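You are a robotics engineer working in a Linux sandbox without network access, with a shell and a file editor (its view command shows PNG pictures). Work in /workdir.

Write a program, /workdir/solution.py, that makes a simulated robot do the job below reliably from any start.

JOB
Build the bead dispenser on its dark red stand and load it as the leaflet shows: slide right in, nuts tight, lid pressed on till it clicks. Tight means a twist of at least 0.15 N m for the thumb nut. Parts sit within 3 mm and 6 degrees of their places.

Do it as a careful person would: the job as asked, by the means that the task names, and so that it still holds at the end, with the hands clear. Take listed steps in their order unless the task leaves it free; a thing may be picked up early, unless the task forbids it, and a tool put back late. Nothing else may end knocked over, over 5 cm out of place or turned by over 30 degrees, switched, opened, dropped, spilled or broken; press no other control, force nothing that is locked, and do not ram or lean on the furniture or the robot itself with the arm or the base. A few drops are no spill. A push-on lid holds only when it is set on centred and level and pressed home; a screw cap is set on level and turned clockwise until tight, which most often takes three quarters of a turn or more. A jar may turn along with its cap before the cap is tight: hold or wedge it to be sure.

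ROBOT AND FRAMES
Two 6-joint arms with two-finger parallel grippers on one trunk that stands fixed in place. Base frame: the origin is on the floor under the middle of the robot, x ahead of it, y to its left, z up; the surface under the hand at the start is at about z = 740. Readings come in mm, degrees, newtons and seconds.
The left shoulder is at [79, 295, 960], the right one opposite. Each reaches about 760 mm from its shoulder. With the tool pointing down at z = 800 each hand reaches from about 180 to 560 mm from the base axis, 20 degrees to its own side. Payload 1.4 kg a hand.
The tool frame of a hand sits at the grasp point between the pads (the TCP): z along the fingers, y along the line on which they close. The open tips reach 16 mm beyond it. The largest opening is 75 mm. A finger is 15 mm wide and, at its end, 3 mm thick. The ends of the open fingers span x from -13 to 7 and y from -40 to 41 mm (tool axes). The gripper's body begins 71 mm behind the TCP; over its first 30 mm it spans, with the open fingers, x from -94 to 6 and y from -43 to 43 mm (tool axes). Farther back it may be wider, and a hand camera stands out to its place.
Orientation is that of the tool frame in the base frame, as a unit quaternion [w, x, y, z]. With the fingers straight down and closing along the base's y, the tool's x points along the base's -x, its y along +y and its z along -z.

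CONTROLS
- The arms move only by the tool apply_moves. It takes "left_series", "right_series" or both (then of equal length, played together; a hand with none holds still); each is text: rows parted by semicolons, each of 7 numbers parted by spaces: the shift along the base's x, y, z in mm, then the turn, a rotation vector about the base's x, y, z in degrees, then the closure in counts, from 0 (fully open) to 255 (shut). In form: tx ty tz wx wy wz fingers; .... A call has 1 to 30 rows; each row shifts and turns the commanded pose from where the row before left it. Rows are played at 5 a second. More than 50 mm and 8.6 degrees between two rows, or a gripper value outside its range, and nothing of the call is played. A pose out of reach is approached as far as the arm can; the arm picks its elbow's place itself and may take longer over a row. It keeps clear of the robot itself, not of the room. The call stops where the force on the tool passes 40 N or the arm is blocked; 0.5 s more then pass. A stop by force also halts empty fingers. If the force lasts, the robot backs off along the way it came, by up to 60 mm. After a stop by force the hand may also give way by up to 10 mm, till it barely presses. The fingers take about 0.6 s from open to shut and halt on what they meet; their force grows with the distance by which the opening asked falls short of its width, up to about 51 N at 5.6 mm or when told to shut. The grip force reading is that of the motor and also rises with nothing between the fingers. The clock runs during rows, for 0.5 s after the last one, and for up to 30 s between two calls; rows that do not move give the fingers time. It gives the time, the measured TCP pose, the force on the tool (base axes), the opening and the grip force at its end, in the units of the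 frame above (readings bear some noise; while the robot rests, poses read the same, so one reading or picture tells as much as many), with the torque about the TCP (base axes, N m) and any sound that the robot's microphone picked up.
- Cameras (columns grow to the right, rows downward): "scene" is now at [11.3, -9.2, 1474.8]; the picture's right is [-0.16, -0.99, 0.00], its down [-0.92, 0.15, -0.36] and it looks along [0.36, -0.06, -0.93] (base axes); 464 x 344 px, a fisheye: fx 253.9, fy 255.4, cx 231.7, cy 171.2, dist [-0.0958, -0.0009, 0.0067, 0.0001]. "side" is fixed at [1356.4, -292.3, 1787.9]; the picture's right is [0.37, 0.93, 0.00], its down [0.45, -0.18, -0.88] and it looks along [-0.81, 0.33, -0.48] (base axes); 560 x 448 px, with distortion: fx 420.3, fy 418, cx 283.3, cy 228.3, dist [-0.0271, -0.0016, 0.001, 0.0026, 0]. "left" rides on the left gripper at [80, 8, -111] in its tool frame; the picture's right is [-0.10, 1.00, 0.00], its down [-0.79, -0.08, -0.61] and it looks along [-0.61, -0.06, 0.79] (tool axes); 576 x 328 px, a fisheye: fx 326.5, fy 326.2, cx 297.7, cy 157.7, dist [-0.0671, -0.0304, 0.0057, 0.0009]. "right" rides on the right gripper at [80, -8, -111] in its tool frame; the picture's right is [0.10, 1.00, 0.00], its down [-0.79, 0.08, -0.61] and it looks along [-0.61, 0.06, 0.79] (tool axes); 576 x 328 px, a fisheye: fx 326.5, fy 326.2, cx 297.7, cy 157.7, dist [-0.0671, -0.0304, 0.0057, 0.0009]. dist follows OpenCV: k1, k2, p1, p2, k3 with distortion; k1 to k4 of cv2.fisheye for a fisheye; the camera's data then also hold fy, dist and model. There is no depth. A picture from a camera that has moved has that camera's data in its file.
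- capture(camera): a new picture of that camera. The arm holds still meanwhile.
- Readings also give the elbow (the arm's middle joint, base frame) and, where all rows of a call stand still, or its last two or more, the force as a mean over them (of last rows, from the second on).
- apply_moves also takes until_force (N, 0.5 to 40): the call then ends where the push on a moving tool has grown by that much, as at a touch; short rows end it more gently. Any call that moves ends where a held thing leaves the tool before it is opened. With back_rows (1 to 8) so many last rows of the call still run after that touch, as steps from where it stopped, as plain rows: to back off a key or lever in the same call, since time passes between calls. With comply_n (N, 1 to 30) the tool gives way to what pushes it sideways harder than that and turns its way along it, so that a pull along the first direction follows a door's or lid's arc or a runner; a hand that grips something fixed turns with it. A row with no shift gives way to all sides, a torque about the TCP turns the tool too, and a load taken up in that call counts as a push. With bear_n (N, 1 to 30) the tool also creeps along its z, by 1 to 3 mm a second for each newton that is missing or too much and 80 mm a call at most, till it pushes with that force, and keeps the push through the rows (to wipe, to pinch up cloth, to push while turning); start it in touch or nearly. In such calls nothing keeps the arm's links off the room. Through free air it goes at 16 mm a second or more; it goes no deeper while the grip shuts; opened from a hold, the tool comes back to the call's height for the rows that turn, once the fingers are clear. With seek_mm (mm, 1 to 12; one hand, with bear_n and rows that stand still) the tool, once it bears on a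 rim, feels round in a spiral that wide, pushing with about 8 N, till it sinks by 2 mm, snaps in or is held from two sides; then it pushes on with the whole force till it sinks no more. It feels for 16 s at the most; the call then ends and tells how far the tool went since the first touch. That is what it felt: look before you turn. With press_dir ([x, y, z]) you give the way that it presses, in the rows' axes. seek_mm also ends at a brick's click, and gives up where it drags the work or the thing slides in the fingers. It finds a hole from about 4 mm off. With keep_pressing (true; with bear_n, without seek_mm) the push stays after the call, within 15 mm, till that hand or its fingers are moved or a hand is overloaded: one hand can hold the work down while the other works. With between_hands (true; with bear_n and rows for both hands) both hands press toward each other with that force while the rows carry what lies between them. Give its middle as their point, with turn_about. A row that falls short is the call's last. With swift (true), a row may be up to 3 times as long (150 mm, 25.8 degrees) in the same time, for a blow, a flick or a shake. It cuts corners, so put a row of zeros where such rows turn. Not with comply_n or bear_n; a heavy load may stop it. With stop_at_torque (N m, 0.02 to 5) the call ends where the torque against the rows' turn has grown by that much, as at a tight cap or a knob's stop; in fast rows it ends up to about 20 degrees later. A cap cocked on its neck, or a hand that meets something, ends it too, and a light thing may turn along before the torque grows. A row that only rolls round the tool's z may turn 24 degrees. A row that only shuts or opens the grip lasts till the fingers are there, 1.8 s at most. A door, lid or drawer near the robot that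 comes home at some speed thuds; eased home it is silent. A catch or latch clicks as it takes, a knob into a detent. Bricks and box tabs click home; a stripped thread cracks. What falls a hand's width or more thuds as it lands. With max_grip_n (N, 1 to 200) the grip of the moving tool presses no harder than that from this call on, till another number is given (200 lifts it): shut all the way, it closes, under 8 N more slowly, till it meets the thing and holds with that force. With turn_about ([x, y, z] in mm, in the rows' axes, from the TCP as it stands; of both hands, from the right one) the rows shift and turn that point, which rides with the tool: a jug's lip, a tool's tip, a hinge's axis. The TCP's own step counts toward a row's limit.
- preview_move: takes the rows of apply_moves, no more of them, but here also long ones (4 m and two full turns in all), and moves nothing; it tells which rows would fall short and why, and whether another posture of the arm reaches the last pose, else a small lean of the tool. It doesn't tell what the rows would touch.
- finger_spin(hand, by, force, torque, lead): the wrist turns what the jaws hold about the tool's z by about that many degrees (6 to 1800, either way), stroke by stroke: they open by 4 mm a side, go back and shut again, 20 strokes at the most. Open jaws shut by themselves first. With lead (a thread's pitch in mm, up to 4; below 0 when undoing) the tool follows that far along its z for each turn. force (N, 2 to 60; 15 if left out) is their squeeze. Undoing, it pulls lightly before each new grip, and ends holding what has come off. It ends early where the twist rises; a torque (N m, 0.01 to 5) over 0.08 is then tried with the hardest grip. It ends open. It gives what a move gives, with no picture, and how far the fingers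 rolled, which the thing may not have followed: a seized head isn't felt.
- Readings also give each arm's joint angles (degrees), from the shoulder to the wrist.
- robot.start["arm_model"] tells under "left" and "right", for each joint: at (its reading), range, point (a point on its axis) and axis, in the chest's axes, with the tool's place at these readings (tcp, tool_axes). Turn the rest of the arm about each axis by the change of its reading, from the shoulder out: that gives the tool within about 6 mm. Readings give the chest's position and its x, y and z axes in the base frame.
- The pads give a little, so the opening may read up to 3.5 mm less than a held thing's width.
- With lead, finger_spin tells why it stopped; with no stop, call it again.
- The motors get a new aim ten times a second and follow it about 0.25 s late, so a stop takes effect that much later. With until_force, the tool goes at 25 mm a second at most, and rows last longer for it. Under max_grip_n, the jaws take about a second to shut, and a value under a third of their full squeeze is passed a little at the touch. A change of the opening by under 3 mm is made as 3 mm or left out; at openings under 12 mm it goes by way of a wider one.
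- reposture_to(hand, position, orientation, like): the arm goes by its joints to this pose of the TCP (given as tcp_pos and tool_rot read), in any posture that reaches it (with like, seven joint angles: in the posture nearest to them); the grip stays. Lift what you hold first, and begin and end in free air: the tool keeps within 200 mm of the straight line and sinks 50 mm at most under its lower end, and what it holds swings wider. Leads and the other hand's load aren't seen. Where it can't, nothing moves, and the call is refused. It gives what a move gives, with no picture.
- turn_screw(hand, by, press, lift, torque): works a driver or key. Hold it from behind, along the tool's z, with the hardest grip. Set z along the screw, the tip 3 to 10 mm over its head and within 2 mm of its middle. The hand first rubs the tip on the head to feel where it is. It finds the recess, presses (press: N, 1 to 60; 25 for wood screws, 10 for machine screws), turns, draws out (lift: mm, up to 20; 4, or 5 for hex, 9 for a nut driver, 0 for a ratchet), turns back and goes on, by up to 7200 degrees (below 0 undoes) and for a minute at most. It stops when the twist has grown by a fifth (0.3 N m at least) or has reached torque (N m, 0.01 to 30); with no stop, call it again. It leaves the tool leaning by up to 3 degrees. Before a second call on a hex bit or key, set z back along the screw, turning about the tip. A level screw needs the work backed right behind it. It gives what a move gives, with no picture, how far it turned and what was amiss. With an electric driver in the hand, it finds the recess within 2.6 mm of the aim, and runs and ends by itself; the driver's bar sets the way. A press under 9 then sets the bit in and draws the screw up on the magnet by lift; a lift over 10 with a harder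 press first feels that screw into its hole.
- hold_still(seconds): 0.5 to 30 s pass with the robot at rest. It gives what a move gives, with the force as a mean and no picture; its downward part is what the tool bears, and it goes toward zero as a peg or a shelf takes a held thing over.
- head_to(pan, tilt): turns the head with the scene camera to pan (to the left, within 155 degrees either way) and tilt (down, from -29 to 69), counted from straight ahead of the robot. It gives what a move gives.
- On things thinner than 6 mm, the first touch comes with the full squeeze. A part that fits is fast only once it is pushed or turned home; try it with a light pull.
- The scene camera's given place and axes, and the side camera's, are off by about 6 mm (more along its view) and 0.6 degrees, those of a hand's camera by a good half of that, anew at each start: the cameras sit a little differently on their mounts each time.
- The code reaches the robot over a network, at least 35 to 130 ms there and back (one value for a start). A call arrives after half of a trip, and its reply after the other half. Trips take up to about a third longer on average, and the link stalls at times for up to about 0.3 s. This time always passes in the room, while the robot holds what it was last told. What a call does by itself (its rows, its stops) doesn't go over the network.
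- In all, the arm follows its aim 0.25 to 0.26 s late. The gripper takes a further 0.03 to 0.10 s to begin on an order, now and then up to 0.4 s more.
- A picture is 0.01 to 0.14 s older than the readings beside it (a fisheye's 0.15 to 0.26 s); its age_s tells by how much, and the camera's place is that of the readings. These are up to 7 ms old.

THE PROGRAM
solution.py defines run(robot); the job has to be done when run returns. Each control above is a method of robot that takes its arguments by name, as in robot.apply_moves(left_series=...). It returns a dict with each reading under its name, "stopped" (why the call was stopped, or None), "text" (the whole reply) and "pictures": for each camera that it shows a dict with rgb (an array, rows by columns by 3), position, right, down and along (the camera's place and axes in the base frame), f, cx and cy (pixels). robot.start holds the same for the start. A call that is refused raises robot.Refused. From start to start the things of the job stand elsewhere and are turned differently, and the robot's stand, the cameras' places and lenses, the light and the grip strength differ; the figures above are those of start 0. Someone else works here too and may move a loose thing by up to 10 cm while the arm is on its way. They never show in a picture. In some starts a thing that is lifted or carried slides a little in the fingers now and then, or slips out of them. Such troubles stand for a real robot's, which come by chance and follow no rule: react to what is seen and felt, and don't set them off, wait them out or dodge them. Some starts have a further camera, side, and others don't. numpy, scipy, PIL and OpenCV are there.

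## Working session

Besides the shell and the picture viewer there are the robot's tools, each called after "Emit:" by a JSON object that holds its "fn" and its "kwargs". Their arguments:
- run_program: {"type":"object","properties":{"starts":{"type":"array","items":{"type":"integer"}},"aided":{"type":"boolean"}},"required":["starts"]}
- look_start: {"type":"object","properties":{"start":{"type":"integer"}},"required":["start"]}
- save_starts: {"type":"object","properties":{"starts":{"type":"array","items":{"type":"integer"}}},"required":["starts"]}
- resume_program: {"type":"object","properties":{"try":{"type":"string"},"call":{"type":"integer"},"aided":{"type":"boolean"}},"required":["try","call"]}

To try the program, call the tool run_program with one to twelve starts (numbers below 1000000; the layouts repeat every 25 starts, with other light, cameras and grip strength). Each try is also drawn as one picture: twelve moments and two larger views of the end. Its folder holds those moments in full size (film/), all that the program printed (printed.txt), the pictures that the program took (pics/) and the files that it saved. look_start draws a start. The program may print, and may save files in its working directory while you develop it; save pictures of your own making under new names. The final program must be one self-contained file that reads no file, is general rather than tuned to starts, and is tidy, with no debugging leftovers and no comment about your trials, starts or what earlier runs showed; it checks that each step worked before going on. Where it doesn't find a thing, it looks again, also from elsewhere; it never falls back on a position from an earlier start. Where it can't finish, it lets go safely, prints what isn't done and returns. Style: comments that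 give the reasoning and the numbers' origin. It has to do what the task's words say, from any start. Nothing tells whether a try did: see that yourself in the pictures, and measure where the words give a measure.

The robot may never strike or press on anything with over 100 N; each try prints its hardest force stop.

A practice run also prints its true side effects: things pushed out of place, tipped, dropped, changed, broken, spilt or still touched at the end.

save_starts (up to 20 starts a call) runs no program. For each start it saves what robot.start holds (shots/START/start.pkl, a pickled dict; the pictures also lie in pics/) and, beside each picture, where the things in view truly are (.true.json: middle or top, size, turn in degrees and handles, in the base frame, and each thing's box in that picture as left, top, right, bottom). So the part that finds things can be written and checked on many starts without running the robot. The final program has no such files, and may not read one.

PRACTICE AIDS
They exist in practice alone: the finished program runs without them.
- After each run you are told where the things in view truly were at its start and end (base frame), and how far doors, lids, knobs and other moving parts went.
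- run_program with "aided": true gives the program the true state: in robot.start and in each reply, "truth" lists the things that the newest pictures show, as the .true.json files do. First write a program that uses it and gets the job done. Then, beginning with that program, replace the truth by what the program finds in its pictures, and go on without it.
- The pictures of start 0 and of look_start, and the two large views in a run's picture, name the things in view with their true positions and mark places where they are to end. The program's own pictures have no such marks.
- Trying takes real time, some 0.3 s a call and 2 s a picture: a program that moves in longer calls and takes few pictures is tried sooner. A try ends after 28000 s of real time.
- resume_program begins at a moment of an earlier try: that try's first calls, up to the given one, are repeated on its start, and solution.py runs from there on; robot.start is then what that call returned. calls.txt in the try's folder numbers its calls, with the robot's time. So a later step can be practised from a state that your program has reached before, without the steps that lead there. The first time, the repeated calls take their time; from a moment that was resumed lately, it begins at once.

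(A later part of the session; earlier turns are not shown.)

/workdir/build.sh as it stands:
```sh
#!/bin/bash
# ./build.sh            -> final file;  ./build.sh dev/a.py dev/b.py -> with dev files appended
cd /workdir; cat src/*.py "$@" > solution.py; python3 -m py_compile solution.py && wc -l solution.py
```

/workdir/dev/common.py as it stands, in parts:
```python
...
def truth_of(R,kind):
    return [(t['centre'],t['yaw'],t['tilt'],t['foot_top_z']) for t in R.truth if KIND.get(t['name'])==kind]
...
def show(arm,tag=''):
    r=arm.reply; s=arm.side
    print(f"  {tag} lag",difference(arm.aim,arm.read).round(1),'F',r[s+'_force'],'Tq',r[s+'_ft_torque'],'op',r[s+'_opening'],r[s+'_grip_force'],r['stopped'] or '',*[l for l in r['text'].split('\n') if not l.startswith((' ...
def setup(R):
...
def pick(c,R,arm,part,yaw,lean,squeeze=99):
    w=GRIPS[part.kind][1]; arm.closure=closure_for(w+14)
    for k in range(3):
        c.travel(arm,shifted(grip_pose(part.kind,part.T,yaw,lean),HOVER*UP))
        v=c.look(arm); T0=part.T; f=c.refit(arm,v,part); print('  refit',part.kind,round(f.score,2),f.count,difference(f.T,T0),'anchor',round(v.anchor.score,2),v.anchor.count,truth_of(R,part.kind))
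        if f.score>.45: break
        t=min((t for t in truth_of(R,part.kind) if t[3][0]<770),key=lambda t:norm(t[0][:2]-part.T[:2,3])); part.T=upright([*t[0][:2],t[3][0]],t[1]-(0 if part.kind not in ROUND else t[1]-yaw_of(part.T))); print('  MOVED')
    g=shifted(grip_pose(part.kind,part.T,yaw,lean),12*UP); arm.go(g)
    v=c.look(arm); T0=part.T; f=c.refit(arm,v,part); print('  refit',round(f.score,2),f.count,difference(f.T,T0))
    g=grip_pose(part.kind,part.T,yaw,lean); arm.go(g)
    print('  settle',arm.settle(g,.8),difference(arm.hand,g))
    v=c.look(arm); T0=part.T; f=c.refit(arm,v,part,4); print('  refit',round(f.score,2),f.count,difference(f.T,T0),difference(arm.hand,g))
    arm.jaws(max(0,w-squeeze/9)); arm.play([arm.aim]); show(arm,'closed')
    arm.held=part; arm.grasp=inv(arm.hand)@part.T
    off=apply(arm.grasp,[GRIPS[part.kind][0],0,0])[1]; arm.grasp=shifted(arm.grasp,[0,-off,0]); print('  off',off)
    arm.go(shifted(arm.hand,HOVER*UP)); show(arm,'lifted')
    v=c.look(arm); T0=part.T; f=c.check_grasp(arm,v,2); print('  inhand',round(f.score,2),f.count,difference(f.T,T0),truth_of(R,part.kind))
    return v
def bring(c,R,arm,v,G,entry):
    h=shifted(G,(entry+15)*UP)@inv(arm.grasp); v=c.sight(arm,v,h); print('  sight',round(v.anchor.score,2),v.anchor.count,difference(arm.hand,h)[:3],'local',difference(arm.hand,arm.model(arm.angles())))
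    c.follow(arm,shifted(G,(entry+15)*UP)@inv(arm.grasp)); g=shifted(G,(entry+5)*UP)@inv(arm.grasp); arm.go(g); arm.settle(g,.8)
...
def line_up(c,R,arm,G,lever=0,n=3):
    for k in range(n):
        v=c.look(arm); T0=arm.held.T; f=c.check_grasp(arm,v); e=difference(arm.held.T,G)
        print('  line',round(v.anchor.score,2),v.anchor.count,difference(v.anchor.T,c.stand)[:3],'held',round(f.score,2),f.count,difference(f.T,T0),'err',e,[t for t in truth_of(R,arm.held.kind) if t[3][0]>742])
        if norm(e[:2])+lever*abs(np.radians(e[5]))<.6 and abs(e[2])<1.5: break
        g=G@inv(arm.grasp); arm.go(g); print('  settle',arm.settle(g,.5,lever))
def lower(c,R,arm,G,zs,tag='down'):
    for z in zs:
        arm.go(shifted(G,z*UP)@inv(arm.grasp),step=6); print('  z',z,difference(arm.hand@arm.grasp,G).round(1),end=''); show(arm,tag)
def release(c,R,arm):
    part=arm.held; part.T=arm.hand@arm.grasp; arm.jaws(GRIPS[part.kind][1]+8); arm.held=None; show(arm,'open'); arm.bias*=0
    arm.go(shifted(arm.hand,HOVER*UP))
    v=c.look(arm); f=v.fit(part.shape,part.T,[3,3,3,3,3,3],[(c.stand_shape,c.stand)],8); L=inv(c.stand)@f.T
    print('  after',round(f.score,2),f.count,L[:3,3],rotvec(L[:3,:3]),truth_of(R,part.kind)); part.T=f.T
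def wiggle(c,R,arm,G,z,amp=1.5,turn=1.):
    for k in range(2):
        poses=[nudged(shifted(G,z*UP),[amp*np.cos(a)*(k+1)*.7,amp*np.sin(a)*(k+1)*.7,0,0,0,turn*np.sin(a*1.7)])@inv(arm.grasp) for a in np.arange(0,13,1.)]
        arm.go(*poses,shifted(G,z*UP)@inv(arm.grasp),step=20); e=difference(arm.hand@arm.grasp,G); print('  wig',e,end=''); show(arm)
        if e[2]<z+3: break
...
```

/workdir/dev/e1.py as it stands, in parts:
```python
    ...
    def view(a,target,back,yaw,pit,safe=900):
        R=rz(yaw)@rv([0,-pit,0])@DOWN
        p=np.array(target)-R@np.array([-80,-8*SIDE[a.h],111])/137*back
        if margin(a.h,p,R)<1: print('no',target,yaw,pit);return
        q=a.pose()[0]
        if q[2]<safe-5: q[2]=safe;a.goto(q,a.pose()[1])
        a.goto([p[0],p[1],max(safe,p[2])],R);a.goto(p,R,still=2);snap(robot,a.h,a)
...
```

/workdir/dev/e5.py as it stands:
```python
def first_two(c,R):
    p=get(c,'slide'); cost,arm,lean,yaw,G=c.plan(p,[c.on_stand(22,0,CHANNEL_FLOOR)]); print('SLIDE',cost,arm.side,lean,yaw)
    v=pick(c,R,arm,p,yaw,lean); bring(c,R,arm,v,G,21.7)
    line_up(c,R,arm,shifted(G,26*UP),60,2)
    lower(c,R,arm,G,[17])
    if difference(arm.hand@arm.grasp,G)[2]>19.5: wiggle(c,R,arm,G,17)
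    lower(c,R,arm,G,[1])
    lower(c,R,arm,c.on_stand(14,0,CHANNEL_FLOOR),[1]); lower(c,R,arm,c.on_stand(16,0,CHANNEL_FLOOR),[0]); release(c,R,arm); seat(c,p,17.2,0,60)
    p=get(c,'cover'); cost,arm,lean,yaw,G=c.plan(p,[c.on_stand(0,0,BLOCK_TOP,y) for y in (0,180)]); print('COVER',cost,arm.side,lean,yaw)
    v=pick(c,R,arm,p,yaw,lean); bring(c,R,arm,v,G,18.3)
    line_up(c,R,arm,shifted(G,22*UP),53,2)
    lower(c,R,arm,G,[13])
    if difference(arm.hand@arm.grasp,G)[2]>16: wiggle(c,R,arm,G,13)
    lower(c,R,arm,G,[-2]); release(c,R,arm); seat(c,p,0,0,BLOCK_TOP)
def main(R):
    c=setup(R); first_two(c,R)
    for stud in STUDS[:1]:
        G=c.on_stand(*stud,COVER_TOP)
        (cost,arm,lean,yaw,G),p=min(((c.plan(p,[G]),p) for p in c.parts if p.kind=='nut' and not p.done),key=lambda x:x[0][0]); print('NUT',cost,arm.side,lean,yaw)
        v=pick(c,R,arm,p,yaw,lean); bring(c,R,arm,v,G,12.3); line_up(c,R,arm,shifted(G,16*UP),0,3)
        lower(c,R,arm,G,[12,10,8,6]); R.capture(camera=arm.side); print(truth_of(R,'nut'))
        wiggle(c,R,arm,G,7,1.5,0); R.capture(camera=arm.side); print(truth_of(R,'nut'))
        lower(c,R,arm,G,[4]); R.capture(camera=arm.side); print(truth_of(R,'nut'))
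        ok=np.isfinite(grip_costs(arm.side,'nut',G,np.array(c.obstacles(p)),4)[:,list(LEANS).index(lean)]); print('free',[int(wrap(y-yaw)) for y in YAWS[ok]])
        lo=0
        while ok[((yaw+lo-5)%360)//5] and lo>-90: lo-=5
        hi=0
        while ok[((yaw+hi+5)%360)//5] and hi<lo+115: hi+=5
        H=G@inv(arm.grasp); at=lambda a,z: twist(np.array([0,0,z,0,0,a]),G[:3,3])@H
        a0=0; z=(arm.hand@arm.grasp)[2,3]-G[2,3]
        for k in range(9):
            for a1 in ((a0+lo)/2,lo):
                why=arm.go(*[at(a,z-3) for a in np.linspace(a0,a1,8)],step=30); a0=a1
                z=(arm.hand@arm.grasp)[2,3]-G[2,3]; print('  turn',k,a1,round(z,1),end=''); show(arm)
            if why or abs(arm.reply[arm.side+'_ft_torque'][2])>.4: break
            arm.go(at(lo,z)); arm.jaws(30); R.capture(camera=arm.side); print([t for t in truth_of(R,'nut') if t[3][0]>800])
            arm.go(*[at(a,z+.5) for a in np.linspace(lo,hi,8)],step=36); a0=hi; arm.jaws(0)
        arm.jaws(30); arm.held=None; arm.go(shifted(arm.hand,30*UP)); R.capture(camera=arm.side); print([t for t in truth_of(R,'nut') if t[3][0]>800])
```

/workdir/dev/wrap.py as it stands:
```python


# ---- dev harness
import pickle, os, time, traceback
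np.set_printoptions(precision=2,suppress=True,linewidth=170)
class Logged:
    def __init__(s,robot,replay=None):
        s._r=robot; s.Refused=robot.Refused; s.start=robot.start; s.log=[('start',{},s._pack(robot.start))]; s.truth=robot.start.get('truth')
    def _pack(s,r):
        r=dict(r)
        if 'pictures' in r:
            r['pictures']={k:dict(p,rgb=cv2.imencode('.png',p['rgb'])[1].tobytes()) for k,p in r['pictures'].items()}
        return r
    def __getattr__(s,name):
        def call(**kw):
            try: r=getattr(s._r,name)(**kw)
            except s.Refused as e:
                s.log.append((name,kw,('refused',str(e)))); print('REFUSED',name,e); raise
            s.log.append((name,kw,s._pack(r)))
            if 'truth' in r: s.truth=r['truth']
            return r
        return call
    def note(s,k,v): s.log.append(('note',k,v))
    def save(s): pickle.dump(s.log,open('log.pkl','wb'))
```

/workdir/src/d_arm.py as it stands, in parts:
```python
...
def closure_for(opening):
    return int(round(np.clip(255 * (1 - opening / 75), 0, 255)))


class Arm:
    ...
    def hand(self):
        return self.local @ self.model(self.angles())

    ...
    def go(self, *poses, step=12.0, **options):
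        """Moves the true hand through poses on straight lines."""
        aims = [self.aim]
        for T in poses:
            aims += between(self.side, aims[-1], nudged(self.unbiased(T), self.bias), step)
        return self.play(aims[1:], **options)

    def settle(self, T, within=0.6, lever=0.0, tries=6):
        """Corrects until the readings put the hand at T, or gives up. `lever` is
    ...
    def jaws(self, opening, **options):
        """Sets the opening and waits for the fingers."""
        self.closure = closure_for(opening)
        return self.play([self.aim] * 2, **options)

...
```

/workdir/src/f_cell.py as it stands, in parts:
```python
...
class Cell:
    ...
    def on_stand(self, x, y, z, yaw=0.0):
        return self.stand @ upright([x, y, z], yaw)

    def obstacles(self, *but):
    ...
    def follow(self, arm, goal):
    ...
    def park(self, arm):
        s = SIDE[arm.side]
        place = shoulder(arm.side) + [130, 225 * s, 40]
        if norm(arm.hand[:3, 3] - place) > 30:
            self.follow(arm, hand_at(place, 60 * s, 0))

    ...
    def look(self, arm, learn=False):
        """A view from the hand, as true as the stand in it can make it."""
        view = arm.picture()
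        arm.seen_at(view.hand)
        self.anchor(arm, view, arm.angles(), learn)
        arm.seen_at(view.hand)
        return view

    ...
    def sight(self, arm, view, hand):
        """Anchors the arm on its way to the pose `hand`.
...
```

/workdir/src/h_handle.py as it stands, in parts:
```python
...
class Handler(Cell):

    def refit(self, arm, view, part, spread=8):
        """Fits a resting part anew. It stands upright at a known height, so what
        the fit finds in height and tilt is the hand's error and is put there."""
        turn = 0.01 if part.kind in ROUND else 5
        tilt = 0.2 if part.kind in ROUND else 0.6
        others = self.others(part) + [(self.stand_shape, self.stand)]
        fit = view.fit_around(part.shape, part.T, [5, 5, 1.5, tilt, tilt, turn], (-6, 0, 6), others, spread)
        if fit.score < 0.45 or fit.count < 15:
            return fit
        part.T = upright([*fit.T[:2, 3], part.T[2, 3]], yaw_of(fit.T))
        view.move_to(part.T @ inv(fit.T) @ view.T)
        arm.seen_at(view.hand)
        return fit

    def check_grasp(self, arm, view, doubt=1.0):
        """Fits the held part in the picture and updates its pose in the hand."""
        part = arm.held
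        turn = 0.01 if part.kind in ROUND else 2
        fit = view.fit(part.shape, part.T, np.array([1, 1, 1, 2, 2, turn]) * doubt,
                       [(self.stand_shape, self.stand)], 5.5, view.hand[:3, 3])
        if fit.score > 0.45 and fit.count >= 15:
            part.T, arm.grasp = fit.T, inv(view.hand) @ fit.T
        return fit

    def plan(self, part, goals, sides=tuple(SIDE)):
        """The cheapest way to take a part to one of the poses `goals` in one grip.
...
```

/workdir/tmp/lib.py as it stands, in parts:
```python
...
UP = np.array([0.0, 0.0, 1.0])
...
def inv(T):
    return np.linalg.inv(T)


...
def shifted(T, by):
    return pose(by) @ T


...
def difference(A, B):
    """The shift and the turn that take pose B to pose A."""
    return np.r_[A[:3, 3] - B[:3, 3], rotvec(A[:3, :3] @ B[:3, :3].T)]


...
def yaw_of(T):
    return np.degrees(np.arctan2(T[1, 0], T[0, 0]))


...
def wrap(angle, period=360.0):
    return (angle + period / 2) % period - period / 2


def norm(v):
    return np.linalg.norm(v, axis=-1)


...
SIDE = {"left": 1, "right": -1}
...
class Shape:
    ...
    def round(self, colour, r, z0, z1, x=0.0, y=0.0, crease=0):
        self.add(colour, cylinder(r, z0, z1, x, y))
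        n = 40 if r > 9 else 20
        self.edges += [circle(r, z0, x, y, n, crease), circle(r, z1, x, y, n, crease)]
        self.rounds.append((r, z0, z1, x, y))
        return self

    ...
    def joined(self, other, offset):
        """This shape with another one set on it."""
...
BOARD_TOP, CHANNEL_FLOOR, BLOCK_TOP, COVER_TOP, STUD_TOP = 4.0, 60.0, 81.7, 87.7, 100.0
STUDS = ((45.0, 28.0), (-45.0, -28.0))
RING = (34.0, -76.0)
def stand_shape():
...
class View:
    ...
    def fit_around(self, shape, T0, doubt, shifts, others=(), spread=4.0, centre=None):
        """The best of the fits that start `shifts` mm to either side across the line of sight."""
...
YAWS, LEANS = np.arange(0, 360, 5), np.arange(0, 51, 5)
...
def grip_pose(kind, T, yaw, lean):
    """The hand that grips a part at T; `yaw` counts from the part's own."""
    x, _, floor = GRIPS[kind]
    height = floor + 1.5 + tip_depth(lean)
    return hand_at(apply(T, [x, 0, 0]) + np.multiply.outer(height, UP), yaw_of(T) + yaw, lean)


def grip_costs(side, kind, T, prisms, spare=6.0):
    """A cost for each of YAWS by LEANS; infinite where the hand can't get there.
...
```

View /workdir/start0/pics/000_scene.png

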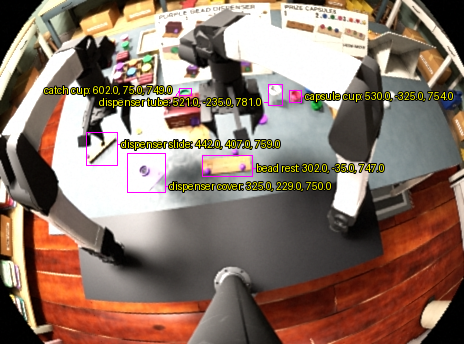

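```bash
cd /workdir && sed -n '/NUT/,$p' runs/009_start13/out.txt | cut -c1-260 | head -30; python3 dev/replay.py runs/009_start13 1.2 3 -20:-14
```

```text
NUT 3.8369098806462985 left 0 0
  refit nut 0.14 68 [-2.43  5.77 -3.87 -0.01  0.   -0.  ] anchor 1.0 18 [([482.0, 372.0, 747.0], -51.0, 0, [740.0, 754.0]), ([611.0, 292.0, 747.0], -74.0, 0, [740.0, 754.0])]
  MOVED
  refit nut 0.16 68 [-2.61  6.12 -3.82 -0.    0.    0.  ] anchor 1.0 18 [([482.0, 372.0, 747.0], -51.0, 0, [740.0, 754.0]), ([611.0, 292.0, 747.0], -74.0, 0, [740.0, 754.0])]
  MOVED
  refit nut 0.16 68 [-2.33  6.22 -3.75 -0.    0.    0.  ] anchor 1.0 18 [([482.0, 372.0, 747.0], -51.0, 0, [740.0, 754.0]), ([611.0, 292.0, 747.0], -74.0, 0, [740.0, 754.0])]
  MOVED
  refit 0.24 68 [-4.14  7.97 -3.7   0.   -0.01  0.  ]
  settle True [-0.19 -0.17 -1.41 -0.14  0.13  0.18]
  refit 0.16 66 [-3.12  4.69 -3.78 -0.    0.   -0.  ] [-1.03  0.49 -1.57 -0.25  0.26  0.22]
  closed lag [-1.1  1.1  2.4 -0.   0.  -0.2] F [2.1, -0.5, -1.1] Tq [0.03, -0.05, 0.03] op 11.3 0.0 
  off 0.41826904987783564
  lifted lag [ 0.7  0.4  1.7 -0.2 -0.1 -0.2] F [1.5, -0.1, -1.9] Tq [0.0, -0.05, -0.01] op 11.3 0.0 
  inhand 0.01 20 [ 0.41  0.33 -0.04 -0.11  0.13 -0.  ] [([476.0, 376.0, 749.0], -80.0, 52, [734.0, 765.0]), ([611.0, 292.0, 747.0], -74.0, 0, [740.0, 754.0])]
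  sight 0.86 130 [-32.55 -35.59  38.5 ] local [-0.04 -0.1   0.07 -0.56 -0.23  0.46]
  line 0.85 144 [-1.38 -0.16 -0.77] held 0.09 12 [-0.15 -0.07  0.11  0.01 -0.03  0.  ] err [-0.22  1.2   1.94 -0.01  0.17 -0.56] []
  settle True
  line 0.85 145 [-0.4   0.03  0.07] held 0.17 12 [ 0.45  0.77 -0.59 -0.14  0.1  -0.  ] err [-0.75  1.09  0.87 -0.1   0.09 -0.27] []
  settle False
  line 0.85 144 [ 0.18 -0.17  0.12] held 0.1 12 [ 0.2   0.55 -0.36 -0.11  0.06  0.  ] err [-1.1   1.46  0.5   0.02  0.07  0.01] []
  settle True
  z 12 [ 0.   0.2 13.3  0.  -0.2  0. ]  down lag [ 0.5  0.6  0.2 -0.   0.  -0.2] F [3.1, -0.9, 0.6] Tq [-0.02, 0.02, 0.04] op 11.3 0.1 
  z 10 [ 0.2  0.1 11.3  0.  -0.2  0. ]  down lag [ 0.3  0.7  0.2 -0.   0.  -0.2] F [2.0, -1.5, 1.4] Tq [0.0, 0.05, -0.01] op 11.3 0.2 
  z 8 [-0.2  0.4  8.8  0.1 -0.1  0.1]  down lag [ 0.8  0.6  0.7 -0.1 -0.  -0.2] F [-4.0, 1.4, -1.2] Tq [0.01, 0.04, -0.02] op 11.3 0.0 
  z 6 [ 0.5 -0.   7.7 -0.1 -0.2  0. ]  down lag [-0.1  0.5 -0.2  0.1  0.1 -0.2] F [-2.2, 1.3, 0.8] Tq [-0.02, 0.03, 0.03] op 11.3 0.0 
[([476.0, 376.0, 749.0], -80.0, 52, [734.0, 765.0]), ([611.0, 292.0, 747.0], -74.0, 0, [740.0, 754.0])]
  wig [ 2.01 -1.05  8.54 -0.2  -0.56  0.07]   lag [-1.4  2.   0.   0.2  0.4 -0.2] F [-0.6, 0.2, 1.2] Tq [0.0, 0.0, -0.02] op 11.3 0.1 
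[([476.0, 376.0, 749.0], -80.0, 52, [734.0, 765.0]), ([611.0, 292.0, 747.0], -74.0, 0, [740.0, 754.0])]
  z 4 [ 0.2  0.   4.5  0.  -0.2  0.1]  down lag [ 0.3  0.8  1.  -0.   0.  -0.2] F [3.2, -0.8, -0.1] Tq [-0.01, 0.05, -0.03] op 11.3 0.0 
[([476.0, 376.0, 749.0], -80.0, 52, [734.0, 765.0]), ([611.0, 292.0, 747.0], -74.0, 0, [740.0, 754.0])]
[4, 6, 8, 10, 13, 15, 17, 21, 23, 27, 31, 33, 40, 46, 59, 61, 63, 69, 73, 75, 79, 87, 93, 95, 97, 99, 101, 106, 110, 112, 118, 124, 132]
```

```bash
cd /workdir && sed -n '/NUT/,$p' runs/009_start17/out.txt | cut -c1-260 | head -24; sed -n '/NUT/,$p' runs/009_start14/out.txt | cut -c1-260 | head -50
```

```text
NUT 2.75 right 0 55
  refit nut 0.93 68 [ 4.81  1.28 -2.58  0.   -0.01 -0.  ] anchor 0.0 0 [([406.0, -145.0, 747.0], -140.0, 0, [740.0, 754.0]), ([555.0, -362.0, 747.0], 136.0, 0, [740.0, 754.0])]
  refit 0.98 66 [ 0.31 -1.28 -0.53 -0.    0.   -0.  ]
  settle True [-0.1   0.26  0.53  0.22  0.19 -0.02]
  refit 0.94 66 [-0.69  0.28 -0.36  0.    0.   -0.  ] [ 0.42  1.17  0.87  0.29  0.13 -0.01]
  closed lag [-0.4 -0.3 -1.9 -0.1 -0.1  0. ] F [-1.1, 0.0, 1.5] Tq [0.01, 0.0, 0.04] op 20.8 52.9 
  off -0.9594529560510523
  lifted lag [ 0.4  0.4  1.7 -0.  -0.3  0. ] F [-0.3, -0.1, -2.3] Tq [0.02, -0.01, -0.01] op 20.8 53.4 
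  inhand 0.79 34 [ 0.76 -1.26 -0.75 -0.57 -0.09 -0.  ] [([408.0, -145.0, 784.0], -141.0, 1, [776.0, 791.0]), ([555.0, -362.0, 747.0], 136.0, 0, [740.0, 754.0])]
  sight 0.91 110 [-1.21  0.42 38.94] local [-1.8  -0.7  -0.34  0.5  -0.5   0.37]
  line 0.92 84 [-0.61 -0.7  -0.18] held 0.36 22 [-0.27 -0.29  0.27 -0.16 -0.01 -0.  ] err [ 2.07  0.81  1.54  0.34 -0.04 -0.13] [([406.0, -420.0, 857.0], 164.0, 1, [850.0, 865.0])]
  settle True
  line 0.95 80 [-0.12 -0.42  0.29] held 0.35 22 [-0.25 -0.27  0.26 -0.3  -0.06 -0.  ] err [ 1.42  0.63 -0.78  0.15  0.07 -0.04] [([405.0, -420.0, 855.0], 164.0, 1, [848.0, 862.0])]
  settle True
  line 0.94 80 [-0.02 -0.25  0.13] held 0.32 22 [-0.19 -0.33  0.27 -0.11  0.03 -0.  ] err [ 1.39  0.62 -0.82  0.16  0.08 -0.06] [([405.0, -420.0, 855.0], 164.0, 1, [848.0, 862.0])]
  settle True
  z 12 [-1.   0.3 12.6  0.1  0.2 -0.1]  down lag [ 0.9  0.4 -1.4 -0.4 -0.1  0.3] F [1.2, -0.6, 0.5] Tq [0.02, 0.01, -0.01] op 19.8 47.8 
  z 10 [-1.6  1.1 11.1  0.1  0.2 -0.1]  down lag [ 1.3 -0.9 -1.8 -0.4 -0.1  0.2] F [-1.9, 0.9, 0.4] Tq [0.0, 0.03, 0.0] op 19.8 47.4 
  z 8 [-0.8  1.   8.9  0.1  0.1 -0.1]  down lag [ 0.6 -0.7 -1.6 -0.4 -0.   0.2] F [-0.1, -0.8, 1.4] Tq [0.07, 0.04, 0.05] op 19.8 47.7 
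  z 6 [-0.8  1.   6.5  0.2  0.2 -0.1]  down lag [ 0.6 -0.6 -1.2 -0.5 -0.2  0.2] F [-3.0, 0.9, 0.2] Tq [0.03, 0.0, 0.0] op 19.8 47.9 
[([404.0, -420.0, 847.0], 164.0, 1, [840.0, 854.0]), ([555.0, -362.0, 747.0], 136.0, 0, [740.0, 754.0])]
  wig [-0.44  0.03  6.4  -0.16  0.18  0.04]   lag [ 0.1 -0.1 -0.2 -0.1 -0.1  0.1] F [0.3, -0.2, 0.1] Tq [0.02, 0.0, 0.0] op 19.8 47.9 
[([405.0, -420.0, 847.0], 164.0, 1, [839.0, 854.0]), ([555.0, -362.0, 747.0], 136.0, 0, [740.0, 754.0])]
  z 4 [-0.7 -0.1  4.7 -0.2  0.  -0.1]  down lag [ 0.4  0.3 -1.5 -0.1  0.   0.2] F [0.2, -0.2, 5.8] Tq [0.02, 0.02, -0.04] op 19.8 47.7 
NUT 7.647650897981862 left 25 45
  refit nut 0.98 66 [-2.52 -3.86 -1.48  0.01 -0.01  0.  ] anchor 0.77 179 [([332.0, 221.0, 747.0], -155.0, 0, [740.0, 754.0]), ([329.0, 133.0, 747.0], -176.0, 0, [740.0, 754.0])]
  refit 0.98 60 [-0.32 -1.04 -0.57  0.01 -0.01 -0.  ]
  settle True [ 0.42  0.55  1.19  0.18  0.12 -0.19]
  refit 0.93 58 [-0.74 -1.58 -0.89  0.01 -0.   -0.  ] [ 1.24  0.89  1.1   0.19  0.02 -0.19]
  closed lag [-0.2 -0.2 -0.8 -0.1 -0.1  0.1] F [0.6, 0.3, 2.4] Tq [0.0, 0.02, -0.04] op 21.1 57.6 
  off -0.14737211547640072
  lifted lag [ 1.7  0.1  0.2 -0.1 -0.1  0.1] F [0.1, 0.4, -2.7] Tq [-0.02, -0.04, 0.01] op 21.1 57.7 
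  inhand 1.0 28 [-0.71 -0.66  0.62  0.23  0.52 -0.  ] [([331.0, 221.0, 787.0], -155.0, 0, [780.0, 794.0]), ([329.0, 133.0, 747.0], -176.0, 0, [740.0, 754.0])]
  sight 0.82 98 [46.44 39.38  1.43] local [-0.57 -0.61  0.02  0.91  0.29 -0.05]
  line 0.68 105 [ 0.06 -0.97  0.09] held 0.96 28 [-0.03 -0.11 -0.05 -0.02  0.23 -0.  ] err [ 0.78  1.77  0.26  0.25  0.14 -0.02] [([532.0, 40.0, 853.0], -95.0, 1, [846.0, 861.0])]
  settle True
  line 0.67 105 [-0.06 -0.08 -0.15] held 0.95 28 [ 0.04 -0.05 -0.04  0.04  0.11  0.  ] err [ 0.85  0.87 -0.27  0.26  0.29 -0.12] [([532.0, 39.0, 853.0], -95.0, 1, [846.0, 860.0])]
  settle True
  line 0.67 104 [ 0.2  -0.21  0.69] held 0.97 28 [ 0.02 -0.06 -0.03 -0.08  0.1   0.  ] err [ 0.37 -0.17 -1.75  0.11  0.18  0.15] [([531.0, 38.0, 851.0], -95.0, 1, [844.0, 859.0])]
  settle True
  z 12 [-0.7  0.2 12.4  0.   0.3  0.1]  down lag [ 1.1 -0.5  1.3 -0.2 -0.7  0.2] F [4.9, -2.7, -0.5] Tq [-0.01, 0.06, -0.04] op 21.1 57.3 
  z 10 [-0.4 -0.1 11.6 -0.   0.1 -0. ]  down lag [ 0.9 -0.2  0.1 -0.2 -0.5  0.4] F [7.3, -2.5, 0.5] Tq [0.0, 0.06, 0.01] op 21.1 57.2 
  z 8 [-0.1 -0.2 10.2 -0.1  0.  -0. ]  down lag [ 0.5 -0.2 -0.5 -0.2 -0.4  0.4] F [4.4, -2.1, 0.6] Tq [0.02, 0.04, 0.04] op 21.1 57.1 
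  z 6 [-0.6 -0.1  8.3 -0.1  0.  -0. ]  down lag [ 1.2 -0.2 -0.6 -0.2 -0.4  0.4] F [3.8, -2.4, 3.8] Tq [-0.02, 0.04, 0.05] op 21.1 57.1 
[([531.0, 38.0, 845.0], -95.0, 1, [838.0, 853.0]), ([329.0, 133.0, 747.0], -176.0, 0, [740.0, 754.0])]
  wig [ 0.46 -0.27  9.43 -0.29 -0.38  0.03]   lag [-0.  -0.4 -0.7  0.  -0.   0.2] F [5.2, -1.9, -0.5] Tq [0.0, 0.03, 0.02] op 21.1 57.4 
[([531.0, 38.0, 846.0], -95.0, 2, [839.0, 854.0]), ([329.0, 133.0, 747.0], -176.0, 0, [740.0, 754.0])]
  z 4 [-0.2 -0.   7.5 -0.2 -0.3  0.1]  down lag [ 0.7 -0.6 -1.8 -0.  -0.1  0.2] F [-6.6, 4.0, -0.2] Tq [0.02, -0.01, -0.01] op 21.1 56.7 
[([531.0, 38.0, 845.0], -95.0, 2, [838.0, 853.0]), ([329.0, 133.0, 747.0], -176.0, 0, [740.0, 754.0])]
free [-30, -25, -20, -15, -10, -5, 0, 5, 10, 15, 20, 25, 30, 35, 40, 45, 50, 55, 60, 65, 70]
  turn 0 -15.0 7.3   lag [-0.5 -0.  -1.1 -0.1  0.1 -0.1] F [-3.6, 1.8, -0.9] Tq [-0.02, -0.04, 0.01] op 21.1 56.7 
  turn 0 -30 7.4   lag [-0.3 -0.  -1.4  0.2  0.2 -0.1] F [-7.3, 2.9, -1.1] Tq [-0.01, -0.03, 0.08] op 21.1 57.2 
[([533.0, 35.0, 840.0], -113.0, 0, [833.0, 847.0])]
  turn 1 20.0 7.6   lag [ 0.5 -1.1 -1.5  0.1 -0.2 -0.5] F [-5.3, 2.2, -0.3] Tq [-0.2, -0.17, 0.05] op 21.1 57.3 
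  turn 1 -30 7.5   lag [ 1.7 -0.3 -1.2  0.4 -0.5 -0.8] F [-7.8, 3.4, -0.4] Tq [-0.1, 0.23, 0.04] op 21.1 57.5 
[([533.0, 35.0, 840.0], 149.0, 0, [833.0, 847.0])]
  turn 2 20.0 10.2   lag [ 0.2  0.1 -4.   0.3  0.4 -0.6] F [-3.8, 2.4, 4.2] Tq [-0.12, 0.06, 0.04] op 21.1 57.5 
  turn 2 -30 10.3   lag [ 1.  -0.2 -1.4  0.4 -0.5 -0.7] F [-8.9, 4.0, -0.4] Tq [-0.03, 0.15, 0.12] op 20.8 56.7 
[([533.0, 35.0, 840.0], 48.0, 0, [833.0, 847.0])]
  turn 3 20.0 11.9   lag [ 0.1 -1.3 -2.9  0.3  0.  -0.7] F [-6.9, 3.8, 2.6] Tq [-0.1, -0.2, 0.05] op 19.5 57.0 
  turn 3 -30 11.8   lag [ 1.6 -0.5 -1.2  0.2 -0.9 -0.6] F [-9.5, 4.6, 0.6] Tq [-0.17, -0.09, 0.06] op 19.5 57.1 
[([533.0, 35.0, 840.0], -56.0, 0, [833.0, 847.0])]
  turn 4 20.0 12.8   lag [ 0.5 -1.8 -2.3  0.2  0.2 -0.6] F [-7.2, 3.9, 0.6] Tq [-0.02, -0.13, 0.08] op 19.5 57.1 
  turn 4 -30 12.8   lag [ 1.2 -1.2 -1.3  0.4 -0.7 -0.6] F [-8.5, 3.1, -0.1] Tq [-0.15, -0.01, 0.04] op 19.5 56.9 
[([533.0, 35.0, 839.0], -150.0, 0, [832.0, 846.0])]
  turn 5 20.0 15.8   lag [-2.4  3.3 -4.4  1.2  0.6 -0.3] F [-2.7, 0.8, 3.6] Tq [0.01, -0.01, 0.05] op 0.0 44.2 
  turn 5 -30 16.0   lag [-1.1 -0.3 -1.5  0.7 -0.  -0.2] F [-8.9, 3.5, -0.6] Tq [-0.01, 0.0, 0.07] op 0.0 43.8 
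[([533.0, 35.0, 839.0], -150.0, 0, [832.0, 846.0])]
  turn 6 20.0 16.7   lag [-2.3  1.5 -2.1  0.9  0.9 -0.4] F [4.9, -3.5, 2.3] Tq [0.02, 0.02, 0.05] op 0.0 43.7 
  turn 6 -30 16.4   lag [-0.8  0.9 -1.   0.5 -0.3 -0.3] F [5.8, -2.7, 4.0] Tq [-0.06, 0.03, 0.03] op 0.0 44.0 
[([533.0, 35.0, 839.0], -150.0, 0, [832.0, 846.0])]
  turn 7 20.0 16.6   lag [-1.4  1.9 -1.7  1.1  0.4 -0.6] F [3.2, -2.2, 2.0] Tq [0.04, 0.03, 0.07] op 0.0 43.6 
  turn 7 -30 16.8   lag [-0.7  0.7 -1.5  0.7 -0.  -0.2] F [-6.3, 2.2, -0.5] Tq [0.01, -0.02, 0.01] op 0.0 43.8 
[([533.0, 35.0, 839.0], -149.0, 0, [832.0, 846.0])]
```

```bash
cd /workdir && python3 dev/replay.py runs/009_start13 1.3 2 c93,c99,c101,c106
```

```text
[4, 6, 8, 10, 13, 15, 17, 21, 23, 27, 31, 33, 40, 46, 59, 61, 63, 69, 73, 75, 79, 87, 93, 95, 97, 99, 101, 106, 110, 112, 118, 124, 132]
```

View /workdir/tmp/m.png

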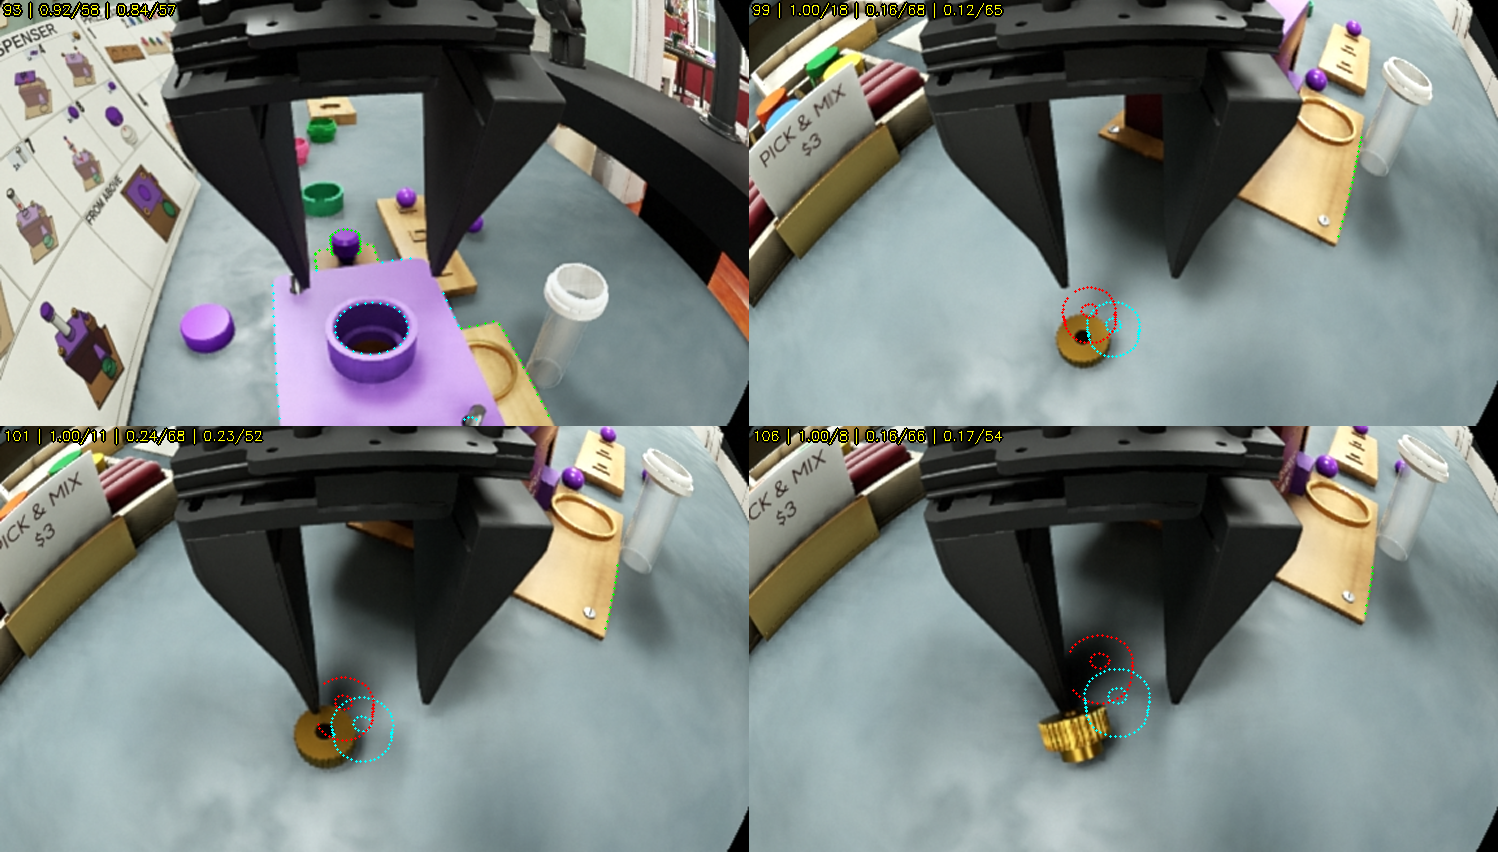

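```bash
cd /workdir && python3 - <<'E'
import re
s=open('src/h_handle.py').read()
s=s.replace("""    def refit(self, arm, view, part, spread=8):""","""    def refit(self, arm, view, part, spread=8, shifts=(-6, 0, 6)):""").replace("[5, 5, 1.5, tilt, tilt, turn], (-6, 0, 6), others","[5, 5, 1.5, tilt, tilt, turn], shifts, others")
s=s.replace("""        fit = view.fit(part.shape, part.T, np.array([1, 1, 1, 2, 2, turn]) * doubt,
                       [(self.stand_shape, self.stand)], 5.5, view.hand[:3, 3])
""","""        fit = view.fit(part.shape, part.T, np.array([1, 1, 1, 2, 2, turn]) * doubt,
                       [(self.stand_shape, self.stand)], 5.5, view.hand[:3, 3])
        if fit.score < 0.6:
            f2 = view.fit_around(part.shape, part.T, [3, 3, 3, 4, 4, turn * 2], (-8, -4, 0, 4, 8), [(self.stand_shape, self.stand)], 8, view.hand[:3, 3])
            print('   WIDE', fit.score, f2.score, difference(f2.T, part.T))
            fit = f2 if f2.score > fit.score + 0.1 else fit
""")
open('src/h_handle.py','w').write(s)
s=open('dev/common.py').read()
s=s.replace("f=c.refit(arm,v,part); print('  refit',part.kind","f=c.refit(arm,v,part,8,(-18,-9,0,9,18)); print('  refit',part.kind")
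s=s.replace("if f.score>.45: break","if f.score>.45 and norm(difference(f.T,T0)[:3])<6: break\n        if f.score>.45: continue")
open('dev/common.py','w').write(s)
s=open('dev/e5.py').read()
first=s[:s.index('def main')].replace("lower(c,R,arm,c.on_stand(14,0,CHANNEL_FLOOR),[1]); lower(c,R,arm,c.on_stand(16,0,CHANNEL_FLOOR),[0]);","lower(c,R,arm,c.on_stand(12,0,CHANNEL_FLOOR),[0]); lower(c,R,arm,c.on_stand(14.5,0,CHANNEL_FLOOR),[0]);")
open('dev/e6.py','w').write(first+'''
def hi_truth(R,kind): return [t for t in truth_of(R,kind) if t[3][0]>800]
def best_of(c,kind,goals): return min(((c.plan(p,goals),p) for p in c.parts if p.kind==kind and not p.done),key=lambda x:x[0][0])
def strokes(c,R,p,G):
    prisms=np.array(c.obstacles(p)); best=(0,)
    for side in SIDE:
        cost=grip_costs(side,'nut',G,prisms,4.5); ok=cost-LEANS/10<4
        for j,lean in enumerate(LEANS):
            for i in range(72):
                n=0
                while n<25 and ok[(i+n)%72,j]: n+=1
                if n-lean/8>best[0]: best=(n-lean/8,side,lean,YAWS[i],YAWS[i]+5*(n-1))
    _,side,lean,lo,hi=best; arm=c.arms[side]; print('  range',best)
    at=lambda a,z: grip_pose('nut',shifted(G,z*UP),a,lean)
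    arm.closure=closure_for(32); mid=(lo+hi)/2
    v=c.look(arm); c.sight(arm,v,at(mid,35)); c.follow(arm,at(mid,30)); v=c.look(arm); arm.go(at(mid,3)); v=c.look(arm); arm.settle(at(mid,3)); arm.bias*=0
    a0=mid; tight=0
    for k in range(40):
        arm.go(*[at(a,2) for a in np.linspace(a0,hi,8)],step=36); e0=difference(arm.hand,at(hi,2)); arm.jaws(0)
        why=arm.go(*[at(a,1) for a in np.linspace(hi,lo,8)],step=30,stop_at_torque=0.3)
        a0=lo+wrap(yaw_of(arm.hand@inv(at(lo,0))))
        print('  turn',k,round(a0-lo),e0[:3].round(1),end=''); show(arm)
        arm.jaws(32)
        if k%4==0 or why: R.capture(camera=arm.side); print('   ',hi_truth(R,'nut'))
        tight+=bool(why)
        if tight>=3: break
    arm.go(at(a0,40)); p.T=G; p.done=True
def main(R):
    c=setup(R); first_two(c,R)
    for stud in STUDS:
        G=c.on_stand(*stud,COVER_TOP)
        (cost,arm,lean,yaw,G),p=best_of(c,'nut',[G]); print('NUT',cost,arm.side,lean,yaw)
        v=pick(c,R,arm,p,yaw,lean); bring(c,R,arm,v,G,12.3); line_up(c,R,arm,shifted(G,16*UP),0,3)
        lower(c,R,arm,G,[6])
        if difference(arm.hand@arm.grasp,G)[2]>10.5: wiggle(c,R,arm,G,6,1.5,0)
        lower(c,R,arm,G,[3]); release(c,R,arm); strokes(c,R,p,G)
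    G=c.on_stand(*RING,BOARD_TOP); (cost,arm,lean,yaw,G),p=best_of(c,'cup',[G]); print('CUP',cost,arm.side,lean,yaw)
    v=pick(c,R,arm,p,yaw,lean,25); bring(c,R,arm,v,G,26); line_up(c,R,arm,shifted(G,30*UP),0,3); lower(c,R,arm,G,[8,-2]); release(c,R,arm); p.done=True
    G=c.on_stand(0,0,COVER_TOP); (cost,arm,lean,yaw,G),p=best_of(c,'tube',[G]); print('TUBE',cost,arm.side,lean,yaw)
    v=pick(c,R,arm,p,yaw,lean); bring(c,R,arm,v,G,15); line_up(c,R,arm,shifted(G,19*UP),0,3); lower(c,R,arm,G,[10])
    if difference(arm.hand@arm.grasp,G)[2]>13: wiggle(c,R,arm,G,11,1.5,0)
    lower(c,R,arm,G,[3,-3]); release(c,R,arm); p.done=True; p.T=G; c.stand_shape=c.stand_shape.joined(p.shape,(0,0,COVER_TOP))
    for k in range(3):
        G=c.on_stand(0,0,COVER_TOP+83); (cost,arm,lean,yaw,G),p=best_of(c,'bead',[G]); print('BEAD',cost,arm.side,lean,yaw)
        v=pick(c,R,arm,p,yaw,lean,25); bring(c,R,arm,v,G,2); line_up(c,R,arm,shifted(G,3*UP),0,1); release(c,R,arm); c.parts.remove(p)
    G=c.on_stand(0,0,COVER_TOP+74); (cost,arm,lean,yaw,G),p=best_of(c,'lid',[G]); print('LID',cost,arm.side,lean,yaw)
    v=pick(c,R,arm,p,yaw,lean); bring(c,R,arm,v,G,8); line_up(c,R,arm,shifted(G,12*UP),0,3); lower(c,R,arm,G,[5,2,-1,-4,-7,-10,-13,0]); release(c,R,arm)
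    c.park(arm)
''')
E
./build.sh dev/wrap.py dev/common.py dev/e6.py
```

```text
1296 solution.py
```

Emit:
{"fn": "run_program", "kwargs": {"starts": [13,14,17,12], "aided": true}}

```text
start 13: the simulator could not run this start; take another

start 14: the program ran to its end; ended at 886 s after 617 calls; force stops 12, the hardest at 59 N; side effects: none; picture: runs/010_start14/film.png
truly, at the start (base frame, mm): dispenser slide middle [291.0, 345.0, 759.0], turned 80.0 degrees; dispenser cover middle [556.0, 239.0, 750.0], turned -178.0 degrees; dispenser tube middle [327.0, -252.0, 781.0], turned -106.0 degrees; catch cup middle [606.0, 29.0, 749.0], turned -134.0 degrees; gumball bead middle [517.0, -105.0, 764.0], turned -85.0 degrees; gumball bead middle [522.0, -155.0, 764.0], turned -85.0 degrees; gumball bead middle [547.0, -298.0, 750.0], turned 108.0 degrees; thumb nut middle [332.0, 221.0, 747.0], turned -155.0 degrees; thumb nut middle [329.0, 133.0, 747.0], turned -176.0 degrees; dispenser lid middle [602.0, -109.0, 746.0], turned 93.0 degrees; capsule cup middle [485.0, -398.0, 754.0], turned -90.0 degrees; puffy flower charm middle [544.0, -485.0, 746.0], turned -60.0 degrees; capsule cup middle [530.0, -326.0, 754.0], turned -90.0 degrees; puffy heart charm middle [555.0, -550.0, 746.0], turned -85.0 degrees; capsule cup middle [565.0, -400.0, 754.0], turned -90.0 degrees; puffy butterfly charm middle [551.0, -610.0, 746.0], turned -78.0 degrees
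truly, at the end (base frame, mm): dispenser slide middle [505.0, 63.0, 819.0], turned -90.0 degrees; dispenser cover middle [505.0, 79.0, 832.0], turned -90.0 degrees; dispenser tube middle [453.0, -53.0, 757.0], turned -32.0 degrees; catch cup middle [600.0, 34.0, 749.0], turned -131.0 degrees; gumball bead middle [517.0, -105.0, 764.0], turned -85.0 degrees; gumball bead middle [522.0, -155.0, 764.0], turned -85.0 degrees; gumball bead middle [547.0, -298.0, 750.0], turned 108.0 degrees; thumb nut middle [504.0, 48.0, 835.0], turned 154.0 degrees; thumb nut middle [597.0, 185.0, 750.0], turned 6.0 degrees; dispenser lid middle [602.0, -109.0, 746.0], turned 93.0 degrees; capsule cup middle [485.0, -398.0, 754.0], turned -90.0 degrees; puffy flower charm middle [544.0, -485.0, 746.0], turned -60.0 degrees; puffy heart charm middle [555.0, -550.0, 746.0], turned -85.0 degrees; puffy butterfly charm middle [551.0, -610.0, 746.0], turned -78.0 degrees

start 17: the program ran to its end; ended at 468 s after 421 calls; force stops 0; side effects: none; picture: runs/010_start17/film.png
truly, at the start (base frame, mm): dispenser slide middle [443.0, -5.0, 759.0], turned -41.0 degrees; dispenser cover middle [622.0, -198.0, 750.0], turned -134.0 degrees; dispenser tube middle [312.0, -568.0, 781.0], turned -179.0 degrees; catch cup middle [429.0, -471.0, 749.0], turned 89.0 degrees; gumball bead middle [291.0, -412.0, 762.0], turned 145.0 degrees; gumball bead middle [224.0, -370.0, 750.0], turned 89.0 degrees; gumball bead middle [149.0, -507.0, 750.0], turned -72.0 degrees; thumb nut middle [406.0, -145.0, 747.0], turned -140.0 degrees; thumb nut middle [555.0, -362.0, 747.0], turned 136.0 degrees; dispenser lid middle [264.0, -503.0, 746.0], turned -145.0 degrees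; bead rest middle [226.0, -445.0, 747.0], turned -135.0 degrees; dispenser leaflet middle [494.0, -642.0, 873.0], turned -139.0 degrees
truly, at the end (base frame, mm): dispenser slide middle [402.0, -384.0, 819.0], turned -135.0 degrees; dispenser cover middle [414.0, -371.0, 832.0], turned -135.0 degrees; dispenser tube middle [522.0, -435.0, 757.0], turned -68.0 degrees; catch cup middle [337.0, -343.0, 753.0], turned -75.0 degrees; gumball bead middle [412.0, -377.0, 848.0], turned -131.0 degrees; gumball bead middle [412.0, -371.0, 810.0], turned 92.0 degrees; gumball bead middle [416.0, -371.0, 830.0], turned -16.0 degrees; thumb nut middle [389.0, -401.0, 838.0], turned 150.0 degrees; thumb nut middle [500.0, -251.0, 747.0], turned 121.0 degrees; dispenser lid middle [446.0, -484.0, 746.0], turned 93.0 degrees; bead rest middle [226.0, -445.0, 747.0], turned -135.0 degrees; capsule cup middle [145.0, -675.0, 754.0], turned -135.0 degrees; capsule cup middle [62.0, -695.0, 754.0], turned -135.0 degrees; capsule cup middle [117.0, -753.0, 754.0], turned -135.0 degrees; dispenser leaflet middle [494.0, -642.0, 873.0], turned -139.0 degrees; puffy flower charm middle [43.0, -798.0, 746.0], turned -105.0 degrees

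start 12: the program ran to its end; ended at 923 s after 540 calls; force stops 0; side effects: none; picture: runs/010_start12/film.png
truly, at the start (base frame, mm): dispenser slide middle [356.0, 352.0, 759.0], turned -95.0 degrees; dispenser cover middle [546.0, 367.0, 750.0], turned -93.0 degrees; dispenser tube middle [602.0, -13.0, 781.0], turned 174.0 degrees; catch cup middle [589.0, -117.0, 749.0], turned 169.0 degrees; gumball bead middle [507.0, 33.0, 750.0], turned 19.0 degrees; gumball bead middle [358.0, -74.0, 750.0], turned 10.0 degrees; gumball bead middle [397.0, -117.0, 750.0], turned 141.0 degrees; thumb nut middle [339.0, 161.0, 747.0], turned -45.0 degrees; thumb nut middle [499.0, 244.0, 747.0], turned -101.0 degrees; dispenser lid middle [530.0, 1.0, 746.0], turned -158.0 degrees; capsule cup middle [485.0, -348.0, 754.0], turned -90.0 degrees; puffy flower charm middle [545.0, -434.0, 746.0], turned -60.0 degrees; bead rest middle [423.0, -46.0, 747.0], turned -83.0 degrees; capsule cup middle [530.0, -275.0, 754.0], turned -90.0 degrees; capsule cup middle [565.0, -350.0, 754.0], turned -90.0 degrees; puffy heart charm middle [555.0, -500.0, 746.0], turned -85.0 degrees
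truly, at the end (base frame, mm): dispenser slide middle [505.0, 113.0, 819.0], turned -90.0 degrees; dispenser cover middle [504.0, 130.0, 832.0], turned -90.0 degrees; dispenser tube middle [605.0, -16.0, 781.0], turned 176.0 degrees; catch cup middle [428.0, 96.0, 753.0], turned -177.0 degrees; gumball bead middle [518.0, -65.0, 750.0], turned 61.0 degrees; gumball bead middle [507.0, 130.0, 810.0], turned -28.0 degrees; gumball bead middle [502.0, 130.0, 829.0], turned 36.0 degrees; thumb nut middle [500.0, 79.0, 838.0], turned -135.0 degrees; thumb nut middle [476.0, 306.0, 747.0], turned 85.0 degrees; dispenser lid middle [484.0, 148.0, 842.0], turned 122.0 degrees; capsule cup middle [485.0, -348.0, 754.0], turned -90.0 degrees
```

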